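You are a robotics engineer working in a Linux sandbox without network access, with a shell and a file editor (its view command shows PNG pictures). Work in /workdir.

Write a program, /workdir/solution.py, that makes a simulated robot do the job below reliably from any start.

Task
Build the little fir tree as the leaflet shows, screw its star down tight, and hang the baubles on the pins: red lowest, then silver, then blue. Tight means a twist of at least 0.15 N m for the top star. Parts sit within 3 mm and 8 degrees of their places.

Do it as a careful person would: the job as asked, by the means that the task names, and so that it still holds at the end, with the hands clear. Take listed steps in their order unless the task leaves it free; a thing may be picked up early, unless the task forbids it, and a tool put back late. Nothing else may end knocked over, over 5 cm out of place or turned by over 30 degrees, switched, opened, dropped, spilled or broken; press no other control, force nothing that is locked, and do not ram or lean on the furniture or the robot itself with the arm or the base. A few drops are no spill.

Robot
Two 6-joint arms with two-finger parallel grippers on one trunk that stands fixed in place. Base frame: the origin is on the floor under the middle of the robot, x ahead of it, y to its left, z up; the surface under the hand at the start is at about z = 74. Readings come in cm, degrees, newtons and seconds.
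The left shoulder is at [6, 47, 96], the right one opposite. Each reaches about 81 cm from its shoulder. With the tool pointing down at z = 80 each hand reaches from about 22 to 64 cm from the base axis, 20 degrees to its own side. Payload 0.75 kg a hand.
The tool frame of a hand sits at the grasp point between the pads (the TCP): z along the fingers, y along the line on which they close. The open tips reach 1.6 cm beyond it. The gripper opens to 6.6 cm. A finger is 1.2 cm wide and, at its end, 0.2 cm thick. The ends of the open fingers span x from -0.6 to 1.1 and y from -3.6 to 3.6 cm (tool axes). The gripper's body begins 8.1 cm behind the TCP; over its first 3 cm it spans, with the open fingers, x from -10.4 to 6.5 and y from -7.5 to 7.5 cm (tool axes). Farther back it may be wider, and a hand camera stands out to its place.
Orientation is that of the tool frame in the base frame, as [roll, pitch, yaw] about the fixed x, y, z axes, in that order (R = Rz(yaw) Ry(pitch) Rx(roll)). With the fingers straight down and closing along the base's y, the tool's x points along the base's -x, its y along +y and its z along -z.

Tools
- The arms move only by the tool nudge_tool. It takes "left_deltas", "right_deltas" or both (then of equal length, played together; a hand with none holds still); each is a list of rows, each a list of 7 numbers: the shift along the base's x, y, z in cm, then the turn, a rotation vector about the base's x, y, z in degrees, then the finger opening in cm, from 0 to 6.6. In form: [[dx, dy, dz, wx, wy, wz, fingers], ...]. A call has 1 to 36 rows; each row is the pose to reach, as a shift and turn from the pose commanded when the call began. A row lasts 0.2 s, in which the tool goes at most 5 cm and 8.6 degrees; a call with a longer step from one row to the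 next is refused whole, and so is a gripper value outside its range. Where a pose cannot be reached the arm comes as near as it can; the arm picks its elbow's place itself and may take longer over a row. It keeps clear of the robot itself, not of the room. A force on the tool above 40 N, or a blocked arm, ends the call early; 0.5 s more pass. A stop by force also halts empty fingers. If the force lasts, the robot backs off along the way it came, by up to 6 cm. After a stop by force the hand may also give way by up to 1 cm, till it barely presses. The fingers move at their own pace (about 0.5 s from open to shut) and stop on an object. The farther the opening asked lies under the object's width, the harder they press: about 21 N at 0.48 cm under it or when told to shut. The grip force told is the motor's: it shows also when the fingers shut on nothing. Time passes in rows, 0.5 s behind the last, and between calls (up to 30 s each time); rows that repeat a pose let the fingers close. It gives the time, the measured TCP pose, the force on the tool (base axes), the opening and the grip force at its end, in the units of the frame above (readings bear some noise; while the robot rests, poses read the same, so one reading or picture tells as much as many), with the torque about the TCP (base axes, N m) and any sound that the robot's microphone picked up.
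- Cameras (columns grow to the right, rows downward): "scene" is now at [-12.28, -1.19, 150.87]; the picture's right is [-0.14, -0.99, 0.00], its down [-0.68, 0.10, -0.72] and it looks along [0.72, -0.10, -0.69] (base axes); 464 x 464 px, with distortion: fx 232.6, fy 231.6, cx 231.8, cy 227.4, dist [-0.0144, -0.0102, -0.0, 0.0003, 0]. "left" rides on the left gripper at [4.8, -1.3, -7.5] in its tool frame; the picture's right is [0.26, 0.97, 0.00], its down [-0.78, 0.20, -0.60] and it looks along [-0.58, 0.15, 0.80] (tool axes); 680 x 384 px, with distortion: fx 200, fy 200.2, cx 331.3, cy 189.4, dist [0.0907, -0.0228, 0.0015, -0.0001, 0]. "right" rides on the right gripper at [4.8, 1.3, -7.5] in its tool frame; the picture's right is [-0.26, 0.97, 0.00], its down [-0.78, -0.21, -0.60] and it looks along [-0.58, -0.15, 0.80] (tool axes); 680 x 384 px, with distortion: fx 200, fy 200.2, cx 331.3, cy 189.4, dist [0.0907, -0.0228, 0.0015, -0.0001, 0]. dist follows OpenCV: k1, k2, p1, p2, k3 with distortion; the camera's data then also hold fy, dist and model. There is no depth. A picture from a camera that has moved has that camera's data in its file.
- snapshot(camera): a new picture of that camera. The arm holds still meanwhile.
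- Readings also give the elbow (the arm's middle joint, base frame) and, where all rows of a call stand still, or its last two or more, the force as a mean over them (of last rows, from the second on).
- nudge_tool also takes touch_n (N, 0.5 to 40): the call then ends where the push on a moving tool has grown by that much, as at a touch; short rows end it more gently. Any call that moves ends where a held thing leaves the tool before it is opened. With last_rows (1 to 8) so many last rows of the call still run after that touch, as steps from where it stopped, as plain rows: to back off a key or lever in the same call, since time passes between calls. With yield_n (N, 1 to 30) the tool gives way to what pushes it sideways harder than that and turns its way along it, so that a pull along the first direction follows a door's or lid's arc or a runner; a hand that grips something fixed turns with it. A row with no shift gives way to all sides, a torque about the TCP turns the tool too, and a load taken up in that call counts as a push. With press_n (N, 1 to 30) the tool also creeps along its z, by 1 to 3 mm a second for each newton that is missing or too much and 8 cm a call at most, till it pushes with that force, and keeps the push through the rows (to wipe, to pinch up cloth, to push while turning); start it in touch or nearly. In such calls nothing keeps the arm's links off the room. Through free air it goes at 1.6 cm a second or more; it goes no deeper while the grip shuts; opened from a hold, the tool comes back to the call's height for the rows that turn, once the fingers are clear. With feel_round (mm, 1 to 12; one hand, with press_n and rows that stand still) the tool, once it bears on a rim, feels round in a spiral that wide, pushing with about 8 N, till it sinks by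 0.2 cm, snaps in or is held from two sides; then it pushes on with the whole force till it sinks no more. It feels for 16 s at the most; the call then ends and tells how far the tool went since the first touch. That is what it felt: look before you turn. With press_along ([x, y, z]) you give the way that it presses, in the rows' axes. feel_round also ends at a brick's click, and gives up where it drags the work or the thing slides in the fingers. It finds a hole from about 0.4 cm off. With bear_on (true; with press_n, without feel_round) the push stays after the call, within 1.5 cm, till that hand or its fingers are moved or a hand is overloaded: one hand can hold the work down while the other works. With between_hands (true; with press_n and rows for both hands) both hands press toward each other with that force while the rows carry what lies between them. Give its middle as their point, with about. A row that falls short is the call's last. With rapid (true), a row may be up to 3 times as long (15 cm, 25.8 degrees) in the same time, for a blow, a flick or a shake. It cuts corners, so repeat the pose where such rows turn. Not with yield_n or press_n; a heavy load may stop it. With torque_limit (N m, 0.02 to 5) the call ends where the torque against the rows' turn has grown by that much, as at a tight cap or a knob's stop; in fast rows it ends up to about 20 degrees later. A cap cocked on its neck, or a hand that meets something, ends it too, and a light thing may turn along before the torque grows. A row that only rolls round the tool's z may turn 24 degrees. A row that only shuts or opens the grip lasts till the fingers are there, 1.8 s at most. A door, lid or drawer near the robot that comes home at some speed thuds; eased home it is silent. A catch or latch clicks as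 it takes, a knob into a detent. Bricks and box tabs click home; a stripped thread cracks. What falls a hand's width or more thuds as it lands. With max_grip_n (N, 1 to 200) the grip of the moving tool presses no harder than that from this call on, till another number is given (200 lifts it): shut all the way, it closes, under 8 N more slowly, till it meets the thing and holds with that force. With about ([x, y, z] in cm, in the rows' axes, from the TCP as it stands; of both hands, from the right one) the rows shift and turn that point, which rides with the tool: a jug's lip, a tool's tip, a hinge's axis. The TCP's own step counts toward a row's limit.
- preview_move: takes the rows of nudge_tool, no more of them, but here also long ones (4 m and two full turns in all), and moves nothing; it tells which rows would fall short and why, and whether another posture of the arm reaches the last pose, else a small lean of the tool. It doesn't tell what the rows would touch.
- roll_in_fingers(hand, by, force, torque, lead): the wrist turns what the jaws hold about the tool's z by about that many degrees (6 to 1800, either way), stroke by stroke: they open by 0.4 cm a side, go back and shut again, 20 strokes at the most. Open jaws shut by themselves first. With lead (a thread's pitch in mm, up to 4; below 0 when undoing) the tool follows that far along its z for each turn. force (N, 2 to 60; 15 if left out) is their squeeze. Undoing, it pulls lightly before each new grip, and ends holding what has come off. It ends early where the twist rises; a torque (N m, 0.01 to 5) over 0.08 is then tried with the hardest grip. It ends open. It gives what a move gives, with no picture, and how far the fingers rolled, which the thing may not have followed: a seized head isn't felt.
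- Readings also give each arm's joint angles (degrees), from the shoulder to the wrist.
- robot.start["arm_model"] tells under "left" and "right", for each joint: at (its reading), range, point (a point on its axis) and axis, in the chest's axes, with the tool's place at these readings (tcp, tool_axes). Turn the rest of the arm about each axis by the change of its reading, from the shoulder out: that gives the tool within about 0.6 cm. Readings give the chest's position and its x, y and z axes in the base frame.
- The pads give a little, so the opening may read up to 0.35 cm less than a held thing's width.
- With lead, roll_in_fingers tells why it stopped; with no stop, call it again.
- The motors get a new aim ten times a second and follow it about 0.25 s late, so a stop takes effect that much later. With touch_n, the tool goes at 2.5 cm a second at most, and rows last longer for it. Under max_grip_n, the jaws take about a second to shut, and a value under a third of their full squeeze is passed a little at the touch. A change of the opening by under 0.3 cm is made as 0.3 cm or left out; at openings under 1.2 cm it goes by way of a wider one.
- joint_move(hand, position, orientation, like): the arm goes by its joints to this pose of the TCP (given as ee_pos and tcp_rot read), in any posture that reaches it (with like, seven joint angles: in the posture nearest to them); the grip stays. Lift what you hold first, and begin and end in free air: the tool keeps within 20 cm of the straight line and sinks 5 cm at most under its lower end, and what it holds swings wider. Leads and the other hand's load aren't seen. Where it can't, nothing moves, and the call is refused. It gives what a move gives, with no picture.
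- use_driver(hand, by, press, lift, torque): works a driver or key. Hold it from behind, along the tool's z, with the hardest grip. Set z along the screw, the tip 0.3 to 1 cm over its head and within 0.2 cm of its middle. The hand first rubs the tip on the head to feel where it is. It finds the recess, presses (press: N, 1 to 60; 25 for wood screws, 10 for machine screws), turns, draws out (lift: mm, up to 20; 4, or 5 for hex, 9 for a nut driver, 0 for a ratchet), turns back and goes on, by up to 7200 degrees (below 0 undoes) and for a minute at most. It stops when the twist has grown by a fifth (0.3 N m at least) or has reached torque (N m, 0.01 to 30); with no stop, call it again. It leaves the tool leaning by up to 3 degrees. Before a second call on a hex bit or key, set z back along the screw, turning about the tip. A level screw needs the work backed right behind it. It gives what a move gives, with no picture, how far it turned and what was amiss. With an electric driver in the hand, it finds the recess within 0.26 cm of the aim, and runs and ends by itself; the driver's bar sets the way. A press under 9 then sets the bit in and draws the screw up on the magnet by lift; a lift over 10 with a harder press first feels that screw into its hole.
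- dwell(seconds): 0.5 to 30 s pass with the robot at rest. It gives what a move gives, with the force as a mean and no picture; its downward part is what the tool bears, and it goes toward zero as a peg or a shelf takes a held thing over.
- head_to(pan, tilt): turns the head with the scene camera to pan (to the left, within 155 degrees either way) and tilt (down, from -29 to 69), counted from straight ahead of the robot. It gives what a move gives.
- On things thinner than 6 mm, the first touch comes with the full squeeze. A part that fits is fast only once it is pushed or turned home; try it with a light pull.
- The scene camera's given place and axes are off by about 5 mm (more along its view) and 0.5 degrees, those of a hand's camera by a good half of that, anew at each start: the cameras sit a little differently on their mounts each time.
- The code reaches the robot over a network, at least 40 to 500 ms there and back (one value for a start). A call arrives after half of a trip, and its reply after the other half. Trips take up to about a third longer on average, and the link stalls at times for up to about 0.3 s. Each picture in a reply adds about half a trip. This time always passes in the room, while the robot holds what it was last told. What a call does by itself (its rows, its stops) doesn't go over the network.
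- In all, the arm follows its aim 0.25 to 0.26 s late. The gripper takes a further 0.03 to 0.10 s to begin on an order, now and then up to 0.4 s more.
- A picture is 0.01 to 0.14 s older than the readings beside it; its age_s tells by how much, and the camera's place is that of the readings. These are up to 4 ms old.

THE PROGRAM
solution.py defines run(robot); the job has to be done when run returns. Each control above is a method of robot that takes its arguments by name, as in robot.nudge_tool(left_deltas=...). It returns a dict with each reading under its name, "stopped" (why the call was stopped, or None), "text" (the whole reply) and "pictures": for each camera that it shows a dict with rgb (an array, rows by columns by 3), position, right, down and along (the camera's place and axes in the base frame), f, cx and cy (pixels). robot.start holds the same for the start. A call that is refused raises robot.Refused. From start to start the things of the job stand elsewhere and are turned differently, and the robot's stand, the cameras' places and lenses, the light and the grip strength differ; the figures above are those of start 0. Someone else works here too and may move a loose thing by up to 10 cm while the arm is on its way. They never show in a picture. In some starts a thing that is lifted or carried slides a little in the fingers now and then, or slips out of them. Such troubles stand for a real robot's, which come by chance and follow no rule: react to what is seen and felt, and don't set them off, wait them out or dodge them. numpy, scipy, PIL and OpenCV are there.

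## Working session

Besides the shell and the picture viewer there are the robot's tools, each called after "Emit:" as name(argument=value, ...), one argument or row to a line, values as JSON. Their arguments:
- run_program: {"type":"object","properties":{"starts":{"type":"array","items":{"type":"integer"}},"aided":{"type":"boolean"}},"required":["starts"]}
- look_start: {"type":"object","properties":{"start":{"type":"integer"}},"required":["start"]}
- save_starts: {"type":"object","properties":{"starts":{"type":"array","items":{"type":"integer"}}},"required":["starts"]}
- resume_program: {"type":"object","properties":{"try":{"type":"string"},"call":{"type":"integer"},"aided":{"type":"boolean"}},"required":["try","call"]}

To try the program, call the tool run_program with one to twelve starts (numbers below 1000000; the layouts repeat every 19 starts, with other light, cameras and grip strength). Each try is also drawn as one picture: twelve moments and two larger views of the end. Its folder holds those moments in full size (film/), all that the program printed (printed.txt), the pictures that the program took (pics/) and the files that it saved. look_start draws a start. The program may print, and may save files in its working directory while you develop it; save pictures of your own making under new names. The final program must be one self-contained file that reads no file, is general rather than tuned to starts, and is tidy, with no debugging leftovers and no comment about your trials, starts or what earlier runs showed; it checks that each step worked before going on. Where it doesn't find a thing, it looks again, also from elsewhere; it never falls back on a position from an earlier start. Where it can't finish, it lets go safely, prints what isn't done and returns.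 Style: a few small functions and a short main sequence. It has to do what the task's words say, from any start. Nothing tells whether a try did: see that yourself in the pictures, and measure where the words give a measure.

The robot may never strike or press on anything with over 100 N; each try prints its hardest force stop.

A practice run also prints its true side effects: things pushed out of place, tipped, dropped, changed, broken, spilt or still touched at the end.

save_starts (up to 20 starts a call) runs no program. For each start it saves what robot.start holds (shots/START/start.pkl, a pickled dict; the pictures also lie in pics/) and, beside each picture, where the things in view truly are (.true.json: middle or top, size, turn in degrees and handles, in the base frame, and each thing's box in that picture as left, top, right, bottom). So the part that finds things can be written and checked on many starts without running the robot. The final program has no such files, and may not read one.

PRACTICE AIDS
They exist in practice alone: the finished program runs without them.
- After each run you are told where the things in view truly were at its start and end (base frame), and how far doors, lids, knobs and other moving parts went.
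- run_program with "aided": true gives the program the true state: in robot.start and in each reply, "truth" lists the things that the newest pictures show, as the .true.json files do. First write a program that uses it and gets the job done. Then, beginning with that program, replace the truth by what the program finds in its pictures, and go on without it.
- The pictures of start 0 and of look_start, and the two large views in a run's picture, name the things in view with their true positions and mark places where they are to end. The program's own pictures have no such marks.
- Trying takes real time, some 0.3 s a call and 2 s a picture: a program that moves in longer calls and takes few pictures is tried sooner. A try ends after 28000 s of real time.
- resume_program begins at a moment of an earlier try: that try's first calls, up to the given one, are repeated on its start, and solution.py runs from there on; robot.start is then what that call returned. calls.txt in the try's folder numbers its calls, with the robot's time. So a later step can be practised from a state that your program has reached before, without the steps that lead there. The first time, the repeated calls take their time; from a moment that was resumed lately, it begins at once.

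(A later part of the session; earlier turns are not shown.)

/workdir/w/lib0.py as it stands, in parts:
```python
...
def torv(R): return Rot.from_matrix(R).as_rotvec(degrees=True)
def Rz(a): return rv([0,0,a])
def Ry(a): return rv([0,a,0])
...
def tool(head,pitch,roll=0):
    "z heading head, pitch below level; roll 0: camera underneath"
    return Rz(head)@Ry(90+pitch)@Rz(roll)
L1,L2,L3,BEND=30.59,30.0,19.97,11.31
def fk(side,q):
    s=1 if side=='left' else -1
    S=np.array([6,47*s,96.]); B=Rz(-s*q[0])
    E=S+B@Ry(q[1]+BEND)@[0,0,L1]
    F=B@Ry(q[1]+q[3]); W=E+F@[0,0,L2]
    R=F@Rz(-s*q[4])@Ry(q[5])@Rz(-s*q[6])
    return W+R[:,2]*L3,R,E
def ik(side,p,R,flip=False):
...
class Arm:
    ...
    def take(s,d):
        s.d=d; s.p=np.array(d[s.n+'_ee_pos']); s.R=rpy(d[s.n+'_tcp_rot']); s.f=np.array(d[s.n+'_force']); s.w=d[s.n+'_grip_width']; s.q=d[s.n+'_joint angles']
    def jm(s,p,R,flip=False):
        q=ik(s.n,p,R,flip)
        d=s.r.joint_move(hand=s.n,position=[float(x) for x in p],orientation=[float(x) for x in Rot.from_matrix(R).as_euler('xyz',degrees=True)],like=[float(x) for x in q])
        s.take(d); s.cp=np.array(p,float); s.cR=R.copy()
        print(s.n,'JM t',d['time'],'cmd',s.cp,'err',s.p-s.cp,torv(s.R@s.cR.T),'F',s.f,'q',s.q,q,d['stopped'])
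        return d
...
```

```bash
cd /workdir; cat > w/ba.py <<'E'
import sys
exec(open('w/lib0.py').read())
from scipy.optimize import least_squares
from scipy.sparse import lil_matrix
run=sys.argv[1]
log=[e for e in pickle.load(open(f'runs/{run}/cal.pkl','rb')) if e['arm']!='scene']
def K(p): return np.array([[p['f'],0,p['cx']],[0,p['fy'],p['cy']],[0,0,1]])
masks={}
for a in ('left','right'):
    g=np.array([cv2.cvtColor(e['pic']['rgb'],cv2.COLOR_RGB2GRAY) for e in log if e['arm']==a])
    m=np.percentile(g,70,axis=0)<75; masks[a]=(cv2.dilate(m.astype(np.uint8),np.ones((9,9)))==0).astype(np.uint8)
cv2.imwrite('w/mask.png',masks['right']*255)
sift=cv2.SIFT_create(2500,contrastThreshold=0.012,enable_precise_upscale=True)
for e in log:
    p=e['pic']; g=cv2.cvtColor(p['rgb'],cv2.COLOR_RGB2GRAY)
    k,d=sift.detectAndCompute(g,masks[e['arm']]); uv=np.array([x.pt for x in k])
    e['n']=cv2.undistortPoints(uv[:,None],K(p),np.array(p['dist']))[:,0]; e['d']=np.sqrt(d/d.sum(1,keepdims=True))
    e['C']=np.array(p['position']); M=np.array([p['right'],p['down'],p['along']]).T; e['M']=Rot.from_matrix(M).as_matrix()
bf=cv2.BFMatcher(); par={}
def find(x):
    while par.setdefault(x,x)!=x: x=par[x]
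    return x
for i,a in enumerate(log):
    for j in range(i):
        b=log[j]
        if a['tag']=='b' and b['tag']=='b' and i-j>2: continue
        if np.linalg.norm(a['C']-b['C'])>35: continue
        m=[x for x,y in bf.knnMatch(a['d'],b['d'],k=2) if x.distance<0.75*y.distance]
        if len(m)<20: continue
        ia=np.array([x.queryIdx for x in m]); ib=np.array([x.trainIdx for x in m])
        E_,inl=cv2.findEssentialMat(a['n'][ia],b['n'][ib],np.eye(3),cv2.RANSAC,0.999,1/200)
        if inl is None or inl.sum()<18: continue
        for u,v in zip(ia[inl[:,0]>0],ib[inl[:,0]>0]): par[find((i,u))]=find((j,v))
tr={}
for x in list(par): tr.setdefault(find(x),[]).append(x)
tr=[t for t in tr.values() if len(t)>=4 and len(set(i for i,_ in t))==len(t)]
X=[];obs=[]
for t in tr:
    Cs=np.array([log[i]['C'] for i,_ in t]); 
    if np.ptp(Cs,axis=0).max()<6: continue
    D=np.array([log[i]['M']@[*log[i]['n'][u],1] for i,u in t]); D/=np.linalg.norm(D,axis=1)[:,None]
    P=np.eye(3)-D[:,:,None]*D[:,None,:]; x=np.linalg.solve(P.sum(0),np.einsum('nij,nj->i',P,Cs))
    r=x-Cs; dist=np.linalg.norm(r,axis=1); ang=np.degrees(np.arccos(np.clip((r*D).sum(1)/dist,-1,1)))
    if ang.max()>10 or dist.max()>90: continue
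    for i,u in t: obs.append((i,len(X),*log[i]['n'][u]))
    X.append(x)
X=np.array(X); obs=np.array(obs); ci=obs[:,0].astype(int); pi=obs[:,1].astype(int); N=len(log)
print(len(X),'points',len(obs),'obs; per cam min',np.bincount(ci,minlength=N).min())
C=np.array([e['C'] for e in log]); M=np.array([e['M'] for e in log]); C0=C.copy(); M0=M.copy()
import scipy.sparse as sp, scipy.sparse.linalg as sl
def skew(v):
    S=np.zeros(v.shape[:-1]+(3,3)); S[...,0,1]=-v[...,2];S[...,0,2]=v[...,1];S[...,1,0]=v[...,2];S[...,1,2]=-v[...,0];S[...,2,0]=-v[...,1];S[...,2,1]=v[...,0]; return S
for it in range(30):
    r=X[pi]-C[ci]; c=np.einsum('nji,nj->ni',M[ci],r); e=(c[:,:2]/c[:,2:]-obs[:,2:])*200
    s=max(0.6,20*0.7**it); w=1/np.sqrt(1+(e**2).sum(1)/s**2)/0.4
    Jp=np.zeros((len(e),2,3)); Jp[:,0,0]=Jp[:,1,1]=200/c[:,2]; Jp[:,:,2]=-200*c[:,:2]/c[:,2:]**2
    JX=np.einsum('nab,ncb->nac',Jp,M[ci])*w[:,None,None]; Jw=JX@skew(r)
    rows=np.repeat(np.arange(2*len(e)),9); cols=np.concatenate([ci[:,None]*6+np.arange(6),6*N+pi[:,None]*3+np.arange(3)],1); cols=np.repeat(cols,2,0).ravel()
    J=sp.csr_matrix((np.concatenate([-JX,Jw,JX],2).ravel(),(rows,cols)),shape=(2*len(e),6*N+3*len(X)))
    pr=np.concatenate([np.tile([1,1,1,1/.08**2,1/.08**2,1/.08**2],N),np.full(3*len(X),1e-3)])
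    d0=np.concatenate([np.c_[C-C0,Rot.from_matrix(M@M0.transpose(0,2,1)).as_rotvec()].ravel(),np.zeros(3*len(X))])
    dx=-sl.spsolve((J.T@J+sp.diags(pr)).tocsc(),J.T@(e*w[:,None]).ravel()+pr*d0)
    dc=dx[:6*N].reshape(N,6); C+=dc[:,:3]; M=Rot.from_rotvec(dc[:,3:]).as_matrix()@M; X+=dx[6*N:].reshape(-1,3)
print('median err',np.median(np.linalg.norm(e,axis=1)))
good=np.linalg.norm(e,axis=1)<1
for i,l in enumerate(log): l['Ct']=C[i]; l['Mt']=M[i]; l['cnt']=int(good[ci==i].sum()); del l['d']
pickle.dump((log,X),open(f'w/ba_{run}.pkl','wb'))
E
time python3 w/ba.py 010_start1 & python3 w/ba.py 010_start3; wait; python3 w/ba.py 010_start8
cat > w/t.py <<'E'
exec(open('w/lib0.py').read())
log,X=pickle.load(open('w/ba_010_start1.pkl','rb'))
for e in log[::3]:
    dR=e['Mt']@e['M'].T; pt=e['Ct']+dR@(e['p']-e['C'])
    print(e['arm'][0],e['tag'],e['cnt'],e['p'].round(0),'q6',e['q'][6],'dTCP',pt-e['p'],'dR',torv(dR).round(1),'tool',(e['R'].T@torv(dR)).round(1))
E
python3 w/t.py
```

```text
916 points 7237 obs; per cam min 0
median err 0.24371653056416825
897 points 6509 obs; per cam min 0
median err 0.24696281257759387
1025 points 8116 obs; per cam min 0
median err 0.231362595058195
r r 62 [ 42. -40.  87.] q6 -83.2 dTCP [ 0.24 -0.55 -0.47] dR [-2.6  0.7  2. ] tool [-0.6  2.7 -1.9]
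r r 64 [ 49. -16. 100.] q6 -68.2 dTCP [0.43 0.09 0.1 ] dR [-2.7 -1.9 -1.4] tool [1.2 3.  1.5]
r r 1 [ 46. -37.  93.] q6 33.5 dTCP [-2.38  0.29 -0.06] dR [ 0.5  2.7 -4.9] tool [0.1 2.8 4.9]
r r 164 [ 52. -23.  96.] q6 -14.7 dTCP [ 0.19 -0.1  -0.19] dR [-3.1 -1.9 -0.6] tool [3.5 0.7 0.7]
r r 160 [ 52. -30.  87.] q6 -44.3 dTCP [ 0.03 -0.12 -0.6 ] dR [-2.6 -0.3  1.5] tool [ 1.4  2.  -1.7]
r r 72 [ 39. -32.  93.] q6 12.0 dTCP [ 0.34 -0.46  0.  ] dR [-3.3 -1.5  1. ] tool [ 3.6 -0.9 -0.6]
r r 152 [ 46. -22. 100.] q6 -38.3 dTCP [ 0.31 -0.31 -0.1 ] dR [-2.7 -1.3 -0.1] tool [ 2.3  2.  -0.3]
r r 50 [ 47. -24.  97.] q6 52.3 dTCP [0.09 0.14 0.2 ] dR [-1.9 -2.5  0.6] tool [ 1.1 -2.8 -0.9]
r r 57 [ 43. -17. 100.] q6 47.6 dTCP [ 0.67 -0.79  0.6 ] dR [-2.4 -0.6  0.5] tool [ 2.3 -1.1 -0.1]
r b 105 [ 42. -32.  87.] q6 2.5 dTCP [ 0.06 -0.17 -0.05] dR [-2.5 -1.   1.7] tool [ 2.5 -0.1 -1.9]
r b 92 [ 42. -32.  87.] q6 2.6 dTCP [ 0.05 -0.23 -0.11] dR [-2.3 -1.1  1.8] tool [ 2.4 -0.2 -1.9]
r b 96 [ 42. -32.  88.] q6 3.0 dTCP [ 0.08 -0.17 -0.02] dR [-2.3 -1.   1.7] tool [ 2.4 -0.2 -1.9]
l r 273 [39. 23. 97.] q6 5.0 dTCP [ 0.07  0.01 -0.02] dR [ 0.9  0.9 -1.5] tool [-0.   1.2  1.5]
l r 74 [31. 12. 98.] q6 -40.4 dTCP [-0.07 -0.79 -0.2 ] dR [ 1.   1.1 -1.4] tool [1.  0.8 1.6]
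l r 61 [46. 36. 97.] q6 -82.5 dTCP [-0.24 -0.19  0.04] dR [ 1.2 -0.2 -1.2] tool [0.1 1.2 1.2]
l r 80 [34. 19. 96.] q6 -47.4 dTCP [-0.11 -0.73 -0.03] dR [ 1.   0.4 -1.4] tool [0.5 1.  1.3]
l r 72 [32. 39. 93.] q6 -79.4 dTCP [-0.34 -0.32  0.34] dR [ 1.5  0.  -1.1] tool [-0.1  1.4  1.2]
l r 87 [54. 29. 97.] q6 -14.1 dTCP [-0.05  0.22 -0.31] dR [ 0.7  1.  -1.4] tool [-0.   1.2  1.4]
l r 207 [36. 20. 99.] q6 26.5 dTCP [0.15 0.04 0.09] dR [ 1.1  0.8 -1.6] tool [-0.2  1.2  1.7]
l r 86 [37. 35. 94.] q6 -59.4 dTCP [-0.36 -0.36  0.04] dR [ 1.1  0.8 -1.4] tool [0.6 1.2 1.4]
l b 80 [42. 32. 88.] q6 2.7 dTCP [-0.15  0.35 -0.04] dR [ 0.8  1.  -1.6] tool [-0.3  1.2  1.6]
l b 79 [41. 32. 87.] q6 2.9 dTCP [-0.16  0.35 -0.08] dR [ 0.7  1.  -1.6] tool [-0.2  1.2  1.6]
l b 83 [42. 32. 88.] q6 3.1 dTCP [-0.14  0.35 -0.07] dR [ 0.8  0.9 -1.6] tool [-0.3  1.1  1.6]
real	1m3.667s
user	1m2.082s
sys	0m1.072s
```

```bash
cd /workdir; cat > w/fitm.py <<'E'
exec(open('w/lib0.py').read())
from scipy.optimize import least_squares
np.set_printoptions(precision=2, suppress=True, linewidth=200)
def frames(side,q):
    s=1 if side=='left' else -1
    S=np.array([6,47*s,96.]); B=Rz(-s*q[0]); U=B@Ry(q[1]); E=S+B@Ry(q[1]+BEND)@[0,0,L1]
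    F=B@Ry(q[1]+q[3]); W=E+F@[0,0,L2]; G=F@Rz(-s*q[4]); H=G@Ry(q[5]); R=H@Rz(-s*q[6])
    return [S,S,E,W,W,W],[np.array([0,0,-s]),B[:,1],B[:,1],-s*F[:,2],G[:,1],-s*H[:,2]],W+R[:,2]*L3,R
def grav(side,q):
    P,A,p,R=frames(side,q); E,W=P[2],P[3]
    m=[(1,(P[0]+E)/2,1.0),(2,(E+W)/2,0.9),(5,W+R@[-1,0,8],0.8)]
    t=np.zeros(6)
    for j,c,ms in m:
        for k in range(j+1): t[k]+=A[k]@np.cross(c-P[k],[0,0,-ms*9.81])/100
    return t
for run in ('010_start1','010_start3','010_start8'):
  log,X=pickle.load(open(f'w/ba_{run}.pkl','rb'))
  for side in ('right','left'):
    L=[e for e in log if e['arm']==side and e['cnt']>=45]
    for e in L:
        q=ik(side,e['p'],e['R']); e['fr']=frames(side,q); e['g']=grav(side,q)
        dR=e['Mt']@e['M'].T; e['y']=np.r_[e['Ct']+dR@(e['p']-e['C'])-e['p'],np.radians(torv(dR))]
        e['s']=np.sign(ik(side,e['cp'],e['cR'])-q)[[0,1,3,4,5,6]]
    def cols(e,use):
        P,A,p,R=e['fr']; J=np.array([np.r_[np.cross(A[k],p-P[k]),A[k]]*np.pi/180 for k in range(6)]); c=[]
        for k in range(3):
            u=np.eye(3)[k]; c+=[(np.r_[u,0,0,0],2),(np.r_[np.cross(u,p-[42,0,85]),u]*np.pi/180,3)]
        c+=[(np.r_[p-[42,0,85],0,0,0]/100,3)]
        if 'm' in use:
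            for k in range(3): c+=[(np.r_[R[:,k],0,0,0],.3),(np.r_[0,0,0,R[:,k]]*np.pi/180,.4)]
        if 'o' in use: c+=[(j,3) for j in J]
        if 'g' in use: c+=[(J[k]*e['g'][k],1) for k in (1,2,3,4)]
        if 's' in use: c+=[(J[k]*np.tanh(e['g'][k]/0.03),.5) for k in (3,5)]
        if 'b' in use: c+=[(J[k]*e['s'][k],.3) for k in range(6)]
        return c
    for use in ('m','mo','mog','mogsb'):
        W=np.r_[[1/.08]*3,[1/.003]*3]
        A=np.concatenate([np.array([c for c,_ in cols(e,use)]).T*W[:,None] for e in L]); y=np.concatenate([e['y']*W for e in L]); sg=np.array([s for _,s in cols(L[0],use)])
        w=np.ones(len(y))
        for it in range(5):
            x=np.linalg.solve(A.T@(A*w[:,None])+np.diag(1/sg**2),A.T@(y*w)); r=y-A@x; w=1/(1+(r/2)**2)
        r=r.reshape(-1,6)/W
        print(run[-6:],side[0],len(L),use.ljust(6),'res cm',np.median(abs(r[:,:3]),0)*1.48,'deg',np.degrees(np.median(abs(r[:,3:]),0))*1.48, x[13:] if use in('mo','mogsb') else '')
E
python3 w/fitm.py
```

```text
start1 r 29 m      res cm [0.16 0.13 0.2 ] deg [0.48 0.86 1.43] 
start1 r 29 mo     res cm [0.05 0.04 0.06] deg [0.1  0.09 0.11] [ 1.55  0.49 -0.7  -4.28 -0.22  2.48]
start1 r 29 mog    res cm [0.05 0.04 0.05] deg [0.1  0.09 0.11] 
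start1 r 29 mogsb  res cm [0.06 0.04 0.05] deg [0.1  0.09 0.11] [ 1.55  0.47 -0.59 -4.27 -0.19  2.48  0.01 -0.03  0.04 -0.03  0.02  0.   -0.   -0.   -0.01 -0.    0.02 -0.01]
start1 l 29 m      res cm [0.03 0.03 0.08] deg [0.15 0.11 0.19] 
start1 l 29 mo     res cm [0.05 0.04 0.04] deg [0.04 0.09 0.12] [ 0.05  0.11 -0.04 -0.04 -0.56 -2.11]
start1 l 29 mog    res cm [0.05 0.05 0.04] deg [0.06 0.07 0.09] 
start1 l 29 mogsb  res cm [0.05 0.05 0.03] deg [0.06 0.07 0.08] [ 0.05  0.29 -0.38 -0.08 -0.67 -2.14 -0.02  0.08 -0.18 -0.08 -0.09  0.16  0.01 -0.   -0.    0.01 -0.    0.01]
start3 r 14 m      res cm [0.06 0.16 0.46] deg [0.38 0.53 0.57] 
start3 r 14 mo     res cm [0.04 0.04 0.08] deg [0.07 0.26 0.06] [ 0.41 -0.83 -0.23 -1.19  2.51  1.49]
start3 r 14 mog    res cm [0.06 0.04 0.07] deg [0.06 0.22 0.06] 
start3 r 14 mogsb  res cm [0.05 0.04 0.07] deg [0.06 0.21 0.06] [ 0.41 -1.16 -0.34 -1.24  2.54  1.51  0.03  0.07 -0.26  0.06 -0.01  0.02  0.    0.01  0.01 -0.03  0.    0.01]
start3 l 31 m      res cm [0.12 0.13 0.45] deg [0.27 0.71 1.09] 
start3 l 31 mo     res cm [0.03 0.03 0.04] deg [0.05 0.09 0.09] [ 0.92  0.21 -0.72 -3.57  1.33 -1.7 ]
start3 l 31 mog    res cm [0.03 0.04 0.03] deg [0.04 0.09 0.07] 
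start3 l 31 mogsb  res cm [0.03 0.02 0.03] deg [0.06 0.09 0.06] [ 0.94  0.73 -0.98 -3.58  1.17 -1.68 -0.05  0.05 -0.07 -0.18 -0.05  0.02  0.   -0.01 -0.01 -0.01 -0.    0.  ]
start8 r 27 m      res cm [0.08 0.05 0.12] deg [0.2  0.17 0.13] 
start8 r 27 mo     res cm [0.02 0.03 0.03] deg [0.06 0.1  0.04] [-0.23  0.67 -0.37  0.32  2.32 -1.68]
start8 r 27 mog    res cm [0.03 0.03 0.03] deg [0.06 0.08 0.05] 
start8 r 27 mogsb  res cm [0.02 0.03 0.04] deg [0.06 0.09 0.05] [-0.22  0.82 -0.33  0.33  2.28 -1.67 -0.01 -0.03 -0.01 -0.02 -0.02 -0.14 -0.01 -0.01  0.01  0.    0.02  0.  ]
start8 l 29 m      res cm [0.15 0.1  0.72] deg [1.23 0.43 1.53] 
start8 l 29 mo     res cm [0.03 0.02 0.06] deg [0.07 0.07 0.06] [ 1.78 -0.11 -0.8  -4.37 -2.87  0.73]
start8 l 29 mog    res cm [0.03 0.02 0.05] deg [0.08 0.08 0.06] 
start8 l 29 mogsb  res cm [0.03 0.03 0.04] deg [0.08 0.08 0.07] [ 1.77 -0.14 -0.57 -4.36 -2.86  0.73  0.   -0.08  0.13  0.17 -0.03  0.19  0.    0.   -0.01  0.01  0.    0.01]
```

```bash
cd /workdir
cat > w/e1.py <<'E'
def run(robot):
    rng=np.random.default_rng(2); log=[]
    import builtins; pr=builtins.print; builtins.print=lambda *a,**k:None
    L=Arm(robot,'left'); R=Arm(robot,'right')
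    L.jm([30,45,100],tool(0,90)); R.jm([30,-45,100],tool(0,90))
    for A,s in ((R,-1),(L,1)):
      for p,T in (([42,s*30,84],tool(-s*20,85)),([58,s*30,84],tool(-s*20,70)),([30,s*30,84],tool(-s*60,90)),([36,s*5,99],tool(-s*20,70)),([45,s*25,97],tool(0,80))):
        A.jm(p,T); q0=ik(A.n,p,T)
        def to(q,tag,n=1,hold=0):
            qc=ik(A.n,A.cp,A.cR); rows=[]
            for qq in ([qc+(q-qc)*k/n for k in range(1,n+1)]+[q]*hold if np.ndim(q)==1 else q):
                p_,R_,_=fk(A.n,qq); rows.append([*(p_-A.cp),*torv(R_@A.cR.T),6.6])
            d=robot.nudge_tool(**{A.n+'_deltas':np.array(rows).tolist()}); A.take(d); A.cp,A.cR=p_,R_
            log.append(dict(arm=A.n,tag=tag,q0=q0,qc=qq,qm=ik(A.n,A.p,A.R),qr=np.array(A.q),f=A.f,t=d['time']))
        u=np.array([1,-1,0,1,1,1,1.])
        to(q0-2.5*u,'pre',3)
        for k in list(np.arange(-2.25,0.6,0.25))+list(np.arange(0.25,-2.1,-0.25)): to(q0+k*u,'ramp')
        to(q0+3*u,'big',4); to(q0,'big',4); to(q0-3*u,'big',4); to(q0,'big',10)
        D=np.array([0.25,-0.7,0,0.55,0.45,0.2,0.3])
        for sg in (1,-1):
            to(q0+sg*2*u,'pre',3)
            to([q0+D*a for a in np.repeat([-2*sg,1.7*sg,-1.45*sg,1.25*sg,-1.1*sg,0.95*sg,-0.8*sg,0.6*sg,0],2)],'dither')
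        A.jm([30,s*35,100],tool(0,90))
      A.jm([30,s*45,100],tool(0,90))
    pickle.dump(log,open('fr.pkl','wb'))
E
cat w/lib0.py w/e1.py > solution.py
```

```text
(no output)
```

Emit:
run_program(
  starts=[1,8],
)

```text
start 1: the program ran to its end; ended at 429 s after 334 calls; force stops 0; side effects: none; picture: runs/011_start1/film.png
truly, at the start (base frame, cm): tree stand middle [43.0, 5.2, 83.9], turned -147.0 degrees; trunk sleeve middle [60.7, -26.6, 75.7], turned -78.0 degrees; longest bough middle [43.1, 34.6, 76.2], turned -92.0 degrees; spacer bead middle [52.1, -30.5, 75.7], turned -116.0 degrees; long bough middle [54.1, 34.2, 76.2], turned -92.0 degrees; spacer bead middle [31.4, -22.2, 75.7], turned -89.0 degrees; medium bough middle [37.6, 34.8, 76.2], turned -92.0 degrees; spacer bead middle [50.1, -38.6, 75.7], turned -147.0 degrees; short bough middle [48.6, 34.4, 76.1], turned -92.0 degrees; spacer bead middle [43.2, -39.3, 75.7], turned 41.0 degrees; shortest bough middle [32.1, 35.0, 76.1], turned -92.0 degrees; red ring bauble middle [52.5, -12.9, 75.0], turned 136.0 degrees; red ring bauble middle [30.1, -31.1, 77.1], turned -16.0 degrees; silver ring bauble middle [36.7, -18.1, 77.1], turned 93.0 degrees; silver ring bauble middle [36.0, -42.7, 77.1], turned 73.0 degrees; blue ring bauble middle [36.3, -36.9, 76.5], turned 152.0 degrees
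truly, at the end (base frame, cm): tree stand middle [43.0, 5.2, 83.9], turned -147.0 degrees; trunk sleeve middle [60.7, -26.6, 75.7], turned -78.0 degrees; longest bough middle [43.1, 34.6, 76.2], turned -92.0 degrees; spacer bead middle [52.1, -30.5, 75.7], turned -116.0 degrees; long bough middle [54.1, 34.2, 76.2], turned -92.0 degrees; spacer bead middle [31.4, -22.2, 75.7], turned -89.0 degrees; medium bough middle [37.6, 34.8, 76.2], turned -92.0 degrees; spacer bead middle [50.1, -38.6, 75.7], turned -147.0 degrees; short bough middle [48.6, 34.4, 76.1], turned -92.0 degrees; spacer bead middle [43.2, -39.3, 75.7], turned 41.0 degrees; shortest bough middle [32.1, 35.0, 76.1], turned -92.0 degrees; red ring bauble middle [52.5, -12.9, 75.0], turned 136.0 degrees; red ring bauble middle [30.1, -31.1, 77.1], turned -16.0 degrees; silver ring bauble middle [36.7, -18.1, 77.1], turned 93.0 degrees; silver ring bauble middle [36.0, -42.7, 77.1], turned 73.0 degrees; blue ring bauble middle [36.3, -36.9, 76.5], turned 152.0 degrees

start 8: the program ran to its end; ended at 408 s after 334 calls; force stops 0; side effects: none; picture: runs/011_start8/film.png
truly, at the start (base frame, cm): tree stand middle [46.7, -3.4, 83.9], turned -160.0 degrees; trunk sleeve middle [40.5, -43.4, 76.1], turned 99.0 degrees; longest bough middle [44.4, 31.9, 76.2], turned -84.0 degrees; spacer bead middle [52.9, -30.2, 75.7], turned 35.0 degrees; long bough middle [58.4, 38.5, 75.4], turned 113.0 degrees; spacer bead middle [57.3, -30.8, 75.7], turned -2.0 degrees; medium bough middle [38.9, 31.3, 76.2], turned -84.0 degrees; spacer bead middle [59.2, -21.4, 75.7], turned 77.0 degrees; short bough middle [49.9, 32.4, 76.1], turned -84.0 degrees; spacer bead middle [54.7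, -15.4, 74.9], turned -79.0 degrees; shortest bough middle [33.5, 30.7, 76.1], turned -84.0 degrees; red ring bauble middle [47.8, -28.0, 75.7], turned -153.0 degrees; red ring bauble middle [35.0, -13.7, 75.1], turned 0.0 degrees; silver ring bauble middle [55.4, -40.5, 77.1], turned 147.0 degrees; silver ring bauble middle [44.3, -14.8, 75.0], turned -125.0 degrees; blue ring bauble middle [32.5, -44.2, 77.1], turned -15.0 degrees
truly, at the end (base frame, cm): tree stand middle [46.7, -3.4, 83.9], turned -160.0 degrees; trunk sleeve middle [40.5, -43.4, 76.1], turned 99.0 degrees; longest bough middle [44.4, 31.9, 76.2], turned -84.0 degrees; spacer bead middle [52.9, -30.2, 75.7], turned 35.0 degrees; long bough middle [58.4, 38.5, 75.4], turned 113.0 degrees; spacer bead middle [57.3, -30.8, 75.7], turned -2.0 degrees; medium bough middle [38.9, 31.3, 76.2], turned -84.0 degrees; spacer bead middle [59.2, -21.4, 75.7], turned 77.0 degrees; short bough middle [49.9, 32.4, 76.1], turned -84.0 degrees; spacer bead middle [54.7, -15.4, 74.9], turned -79.0 degrees; shortest bough middle [33.5, 30.7, 76.1], turned -84.0 degrees; red ring bauble middle [47.8, -28.0, 75.7], turned -153.0 degrees; red ring bauble middle [35.0, -13.7, 75.1], turned 0.0 degrees; silver ring bauble middle [55.4, -40.5, 77.1], turned 147.0 degrees; silver ring bauble middle [44.3, -14.8, 75.0], turned -125.0 degrees; blue ring bauble middle [32.5, -44.2, 77.1], turned -15.0 degrees
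```

```bash
cd /workdir; python3 -c "import matplotlib; print(matplotlib.__version__)"; cat > w/t.py <<'E'
exec(open('w/lib0.py').read())
log=pickle.load(open('runs/011_start1/fr.pkl','rb'))
J=[0,1,3,4,5,6]
for e in log[:31]: print(e['tag'],(e['qc']-e['q0'])[0].round(2),(e['qm']-e['q0'])[J],'err',(e['qm']-e['qc'])[J])
for r in (1,8):
  log=pickle.load(open(f'runs/011_start{r}/fr.pkl','rb'))
  for k in range(0,len(log),31):
    E=np.array([(e['qm']-e['qc'])[J] for e in log[k:k+31]])
    up=E[9:13].mean(0); dn=E[21:23].mean(0)
    print(r,log[k]['arm'][0],log[k]['q0'][[1,3,5]].round(0),'half',abs(up-dn)/2,'bias',(up+dn)/2,'dith',E[28][:3],E[30][:3])
E
python3 w/t.py
```

```text
pre -2.5 [-2.44  2.7  -1.74 -2.3  -2.09 -2.35] err [0.06 0.2  0.76 0.2  0.41 0.15]
ramp -2.25 [-2.29  2.73 -1.78 -2.45 -2.07 -2.19] err [-0.04  0.48  0.47 -0.2   0.18  0.06]
ramp -2.0 [-2.02  2.7  -1.76 -2.23 -1.96 -1.89] err [-0.02  0.7   0.24 -0.23  0.04  0.11]
ramp -1.75 [-1.77  2.72 -1.81 -2.07 -1.63 -1.86] err [-0.02  0.97 -0.06 -0.32  0.12 -0.11]
ramp -1.5 [-1.53  2.7  -1.59 -1.84 -1.42 -1.39] err [-0.03  1.2  -0.09 -0.34  0.08  0.11]
ramp -1.25 [-1.38  2.66 -1.25 -1.18 -1.35 -1.22] err [-0.13  1.41  0.    0.07 -0.1   0.03]
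ramp -1.0 [-1.2   2.49 -0.86 -1.02 -1.28 -1.25] err [-0.2   1.49  0.14 -0.02 -0.28 -0.25]
ramp -0.75 [-0.76  2.42 -0.76 -1.15 -0.89 -0.83] err [-0.01  1.67 -0.01 -0.4  -0.14 -0.08]
ramp -0.5 [-0.75  2.18 -0.47 -0.6  -0.77 -0.81] err [-0.25  1.68  0.03 -0.1  -0.27 -0.31]
ramp -0.25 [-0.31  1.71 -0.07 -0.51 -0.71 -0.44] err [-0.06  1.46  0.18 -0.26 -0.46 -0.19]
ramp 0.0 [-0.14  1.4   0.31 -0.23 -0.39 -0.07] err [-0.14  1.4   0.31 -0.23 -0.39 -0.07]
ramp 0.25 [ 0.04  1.4   0.23  0.26  0.37 -0.03] err [-0.21  1.65 -0.02  0.01  0.12 -0.28]
ramp 0.5 [0.28 1.11 0.51 0.52 0.35 0.03] err [-0.22  1.61  0.01  0.02 -0.15 -0.47]
ramp 0.25 [0.28 1.06 0.54 0.52 0.47 0.23] err [ 0.03  1.31  0.29  0.27  0.22 -0.02]
ramp 0.0 [ 0.27  1.06  0.46 -0.03  0.49  0.4 ] err [ 0.27  1.06  0.46 -0.03  0.49  0.4 ]
ramp -0.25 [-0.21  1.06  0.42 -0.04 -0.07 -0.57] err [ 0.04  0.81  0.67  0.21  0.18 -0.32]
ramp -0.5 [-0.35  1.01  0.23 -0.35 -0.32 -0.7 ] err [ 0.15  0.51  0.73  0.15  0.18 -0.2 ]
ramp -0.75 [-0.7   1.08 -0.11 -0.5  -0.34 -0.74] err [0.05 0.33 0.64 0.25 0.41 0.01]
ramp -1.0 [-1.01  1.24 -0.45 -0.48 -0.67 -1.46] err [-0.01  0.24  0.55  0.52  0.33 -0.46]
ramp -1.25 [-1.    1.32 -0.37 -1.33 -1.08 -1.14] err [ 0.25  0.07  0.88 -0.08  0.17  0.11]
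ramp -1.5 [-1.44  1.64 -0.73 -1.33 -1.45 -1.48] err [0.06 0.14 0.77 0.17 0.05 0.02]
ramp -1.75 [-1.65  1.73 -0.82 -1.45 -1.55 -1.59] err [ 0.1  -0.02  0.93  0.3   0.2   0.16]
ramp -2.0 [-1.78  2.24 -1.23 -2.08 -1.74 -1.87] err [ 0.22  0.24  0.77 -0.08  0.26  0.13]
big 3.0 [ 2.74 -1.54  3.29  2.94  2.55  2.5 ] err [-0.26  1.46  0.29 -0.06 -0.45 -0.5 ]
big 0.0 [0.1  0.2  0.55 0.01 0.56 0.29] err [0.1  0.2  0.55 0.01 0.56 0.29]
big -3.0 [-2.87  3.32 -2.3  -2.8  -2.76 -2.79] err [0.13 0.32 0.7  0.2  0.24 0.21]
big 0.0 [-0.09  1.63  0.18 -0.06 -0.31 -0.24] err [-0.09  1.63  0.18 -0.06 -0.31 -0.24]
pre 2.0 [ 1.96 -0.49  2.11  1.96  1.7   2.05] err [-0.04  1.51  0.11 -0.04 -0.3   0.05]
dither 0.0 [-0.04  0.97  0.37 -0.08  0.18  0.12] err [-0.04  0.97  0.37 -0.08  0.18  0.12]
pre -2.0 [-2.    2.07 -1.08 -1.7  -1.73 -1.76] err [-0.    0.07  0.92  0.3   0.27  0.24]
dither 0.0 [-0.17  1.04  0.24  0.09  0.32 -0.22] err [-0.17  1.04  0.24  0.09  0.32 -0.22]
1 r [ 18. 111.  46.] half [0.16 0.71 0.37 0.11 0.23 0.2 ] bias [ 0.    0.82  0.49 -0.    0.01 -0.05] dith [-0.04  0.97  0.37] [-0.17  1.04  0.24]
1 r [34. 85. 41.] half [0.14 0.87 0.35 0.09 0.21 0.24] bias [-0.05  1.36  0.18  0.03  0.26 -0.01] dith [-0.05  1.09  0.57] [-0.18  0.96  0.43]
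1 r [  5. 131.  44.] half [0.13 0.44 0.26 0.06 0.28 0.19] bias [ 0.09  0.65  0.32 -0.23  0.02  0.17] dith [0.28 0.72 0.23] [0.14 0.63 0.39]
1 r [21. 77. 67.] half [0.08 0.8  0.17 0.27 0.36 0.09] bias [-0.03  1.11  0.52  0.19  0.09 -0.1 ] dith [0.1  0.94 0.15] [0.06 1.37 0.28]
1 r [13. 91. 68.] half [0.11 0.77 0.41 0.24 0.06 0.16] bias [-0.08  1.05  0.39  0.12  0.14 -0.16] dith [0.15 0.72 0.56] [0.   0.85 0.54]
1 l [ 18. 111.  46.] half [0.16 0.58 0.3  0.11 0.17 0.11] bias [-0.02  0.95  0.23 -0.06  0.07  0.  ] dith [0.24 0.93 0.64] [-0.07  0.94  0.42]
1 l [34. 85. 41.] half [0.17 0.8  0.24 0.07 0.16 0.18] bias [ 0.02  1.31  0.22 -0.08  0.16  0.02] dith [-0.08  1.13  0.05] [-0.09  1.33  0.39]
1 l [  5. 131.  44.] half [0.17 0.44 0.21 0.26 0.34 0.08] bias [ 0.03  0.73  0.21 -0.    0.16  0.1 ] dith [-0.18  0.61  0.5 ] [-0.01  0.81  0.25]
1 l [21. 77. 67.] half [0.13 0.81 0.39 0.24 0.1  0.04] bias [-0.01  1.1   0.52  0.16 -0.01 -0.05] dith [-0.07  1.24  0.45] [-0.01  1.47  0.07]
1 l [13. 91. 68.] half [0.16 0.68 0.3  0.22 0.31 0.17] bias [-0.11  0.87  0.75  0.18 -0.17 -0.1 ] dith [-0.08  0.74  0.81] [-0.01  0.93  0.41]
8 r [ 18. 111.  46.] half [0.14 0.72 0.28 0.25 0.28 0.08] bias [0.01 0.94 0.26 0.01 0.1  0.05] dith [-0.07  1.06  0.5 ] [-0.24  1.04  0.27]
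8 r [34. 85. 41.] half [0.23 0.84 0.33 0.03 0.22 0.1 ] bias [ 0.11  1.22  0.44 -0.23  0.11  0.38] dith [-0.02  0.95  0.69] [0.14 0.94 0.23]
8 r [  5. 131.  44.] half [0.23 0.44 0.29 0.12 0.23 0.18] bias [ 0.02  0.75  0.17 -0.13  0.11  0.09] dith [0.07 0.63 0.48] [-0.18  0.82  0.15]
8 r [21. 77. 67.] half [0.07 0.79 0.41 0.25 0.03 0.03] bias [-0.02  1.03  0.63  0.06 -0.09  0.06] dith [-0.    1.3   0.46] [0.01 1.26 0.23]
8 r [13. 91. 68.] half [0.08 0.57 0.21 0.3  0.32 0.01] bias [0.01 1.03 0.4  0.   0.1  0.02] dith [-0.    0.59  0.73] [-0.03  1.18  0.05]
8 l [ 18. 111.  46.] half [0.09 0.54 0.2  0.23 0.38 0.07] bias [-0.05  0.9   0.35  0.12  0.09 -0.07] dith [-0.11  0.98  0.33] [-0.24  1.11  0.33]
8 l [34. 85. 41.] half [0.1  0.87 0.24 0.14 0.4  0.  ] bias [-0.05  1.33  0.05  0.07  0.49 -0.02] dith [0.28 1.24 0.34] [0.06 1.09 0.72]
8 l [  5. 131.  44.] half [0.01 0.54 0.46 0.38 0.31 0.14] bias [-0.06  0.65  0.27  0.2   0.04 -0.13] dith [-0.    0.59  0.57] [-0.1   0.39  0.45]
8 l [21. 77. 67.] half [0.19 0.88 0.48 0.1  0.15 0.15] bias [ 0.04  1.05  0.65  0.1  -0.06  0.15] dith [-0.1   1.08  0.61] [-0.04  1.32  0.47]
8 l [13. 91. 68.] half [0.09 0.55 0.29 0.21 0.32 0.06] bias [0.03 1.06 0.34 0.02 0.13 0.02] dith [-0.05  0.78  0.69] [-0.11  1.02  0.35]Traceback (most recent call last):
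  File "<string>", line 1, in <module>
    import matplotlib; print(matplotlib.__version__)
    ^^^^^^^^^^^^^^^^^
ModuleNotFoundError: No module named 'matplotlib'
```

```bash
cd /workdir
cat > w/fitm2.py <<'E'
exec(open('w/fitm.py').read().split("for run in")[0])
for run in ('010_start1','010_start3','010_start8'):
    log,X=pickle.load(open(f'w/ba_{run}.pkl','rb'))
    L=[e for e in log if e['cnt']>=60]
    for e in L:
        side=e['arm']; q=ik(side,e['p'],e['R']); e['fr']=frames(side,q); e['g']=grav(side,q)
        dR=e['Mt']@e['M'].T; e['y']=np.r_[e['Ct']+dR@(e['p']-e['C'])-e['p'],np.radians(torv(dR))]
    def cols(e,use):
        P,A,p,R=e['fr']; J=np.array([np.r_[np.cross(A[k],p-P[k]),A[k]]*np.pi/180 for k in range(6)]); c=[]
        for k in range(3):
            u=np.eye(3)[k]; c+=[(np.r_[u,0,0,0],2),(np.r_[np.cross(u,p-[42,0,85]),u]*np.pi/180,3)]
        c+=[(np.r_[p-[42,0,85],0,0,0]/100,3)]
        for side in ('left','right'):
            o=float(e['arm']==side)
            c+=[(j*o,3) for j in J]
            for k in range(3): c+=[(o*np.r_[R[:,k],0,0,0],.3),(o*np.r_[0,0,0,R[:,k]]*np.pi/180,.4)]
        if 'g' in use: c+=[(J[k]*e['g'][k],1) for k in (1,2,3,4)]
        if 'B' in use:
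            o=1 if e['arm']=='left' else -1
            for k in range(3):
                u=np.eye(3)[k]; c+=[(o*np.r_[u,0,0,0],.5),(o*np.r_[np.cross(u,p-P[0]),u]*np.pi/180,.5)]
        return c
    for use in ('','g','gB'):
        W=np.r_[[1/.05]*3,[1/.0017]*3]
        A=np.concatenate([np.array([c for c,_ in cols(e,use)]).T*W[:,None] for e in L]); y=np.concatenate([e['y']*W for e in L]); sg=np.array([s for _,s in cols(L[0],use)])
        w=np.ones(len(y))
        for it in range(8):
            H=A.T@(A*w[:,None])+np.diag(1/sg**2); x=np.linalg.solve(H,A.T@(y*w)); r=y-A@x; w=1/(1+(r/2)**2)
        cost=(4*np.log(1+(r/2)**2)).sum(); r=r.reshape(-1,6)/W; sd=np.sqrt(np.diag(np.linalg.inv(H)))
        print(run[-6:],len(L),use.ljust(3),'cost %.0f'%cost,'res',np.median(abs(r[:,:3]),0)*1.48,np.degrees(np.median(abs(r[:,3:]),0))*1.48,'\n    L',x[7:13],x[13:19:2],'R',x[19:25],x[25:31:2],x[31:],sd[31:] if use=='g' else '')
E
python3 w/fitm2.py
```

```text
start1 53     cost 264 res [0.04 0.04 0.06] [0.05 0.08 0.11] 
    L [ 0.09  0.29 -0.01 -0.03 -0.68 -2.04] [-0.52  0.34  0.33] R [ 1.47  0.66 -0.63 -4.32 -0.38  2.74] [ 0.25 -0.16 -0.37] [] 
start1 53 g   cost 258 res [0.05 0.03 0.04] [0.06 0.07 0.11] 
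    L [ 0.06  0.54 -0.13 -0.05 -0.72 -2.05] [-0.52  0.35  0.31] R [ 1.44  0.96 -0.79 -4.33 -0.42  2.68] [ 0.25 -0.17 -0.4 ] [-0.02  0.02 -0.13 -0.12] [0.01 0.05 0.24 0.23]
start1 53 gB  cost 248 res [0.04 0.03 0.04] [0.07 0.08 0.11] 
    L [-0.09  0.28 -0.17 -0.04 -0.63 -2.12] [-0.5   0.35  0.3 ] R [ 1.27  0.73 -0.94 -4.31 -0.24  2.51] [ 0.24 -0.2  -0.47] [-0.02  0.03 -0.29 -0.09  0.01  0.09 -0.15  0.01  0.06 -0.03] 
start3 38     cost 126 res [0.03 0.03 0.04] [0.04 0.09 0.07] 
    L [ 1.56  0.19 -0.71 -3.6   1.28 -1.67] [-0.12  0.26 -0.06] R [ 0.06 -0.08 -0.37 -1.05  2.36  1.58] [-0.14  0.04 -0.03] [] 
start3 38 g   cost 116 res [0.03 0.03 0.03] [0.04 0.08 0.07] 
    L [ 1.55  0.53 -0.74 -3.6   1.21 -1.67] [-0.11  0.25 -0.09] R [ 0.02  0.23 -0.37 -1.1   2.35  1.54] [-0.12 -0.01 -0.06] [-0.03 -0.02 -0.23 -0.1 ] [0.01 0.06 0.23 0.26]
start3 38 gB  cost 112 res [0.02 0.03 0.04] [0.04 0.09 0.06] 
    L [ 1.4   0.56 -0.83 -3.61  1.22 -1.68] [-0.11  0.26 -0.1 ] R [ 0.06 -0.06 -0.48 -1.21  2.44  1.53] [-0.07 -0.05 -0.06] [-0.03  0.01 -0.25 -0.16 -0.08 -0.02 -0.08 -0.21  0.   -0.04] 
start8 54     cost 207 res [0.02 0.04 0.04] [0.09 0.11 0.04] 
    L [ 2.64  0.45 -0.78 -4.4  -2.99  0.83] [-0.31  0.37 -0.05] R [-1.31  0.26 -0.41  0.26  2.34 -1.53] [-0.07  0.13 -0.03] [] 
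start8 54 g   cost 200 res [0.02 0.04 0.03] [0.09 0.1  0.04] 
    L [ 2.6   0.65 -0.66 -4.38 -2.99  0.82] [-0.31  0.37 -0.04] R [-1.34  0.53 -0.36  0.27  2.35 -1.59] [-0.08  0.11 -0.04] [-0.02 -0.05  0.16  0.02] [0.01 0.05 0.23 0.22]
start8 54 gB  cost 156 res [0.03 0.03 0.04] [0.06 0.08 0.05] 
    L [ 2.25 -0.15 -0.67 -4.39 -2.84  0.74] [-0.29  0.37 -0.12] R [-1.2   0.67 -0.32  0.31  2.32 -1.66] [-0.07  0.12  0.04] [-0.   -0.03  0.    0.04 -0.18  0.09 -0.12  0.4  -0.29 -0.03] 
```

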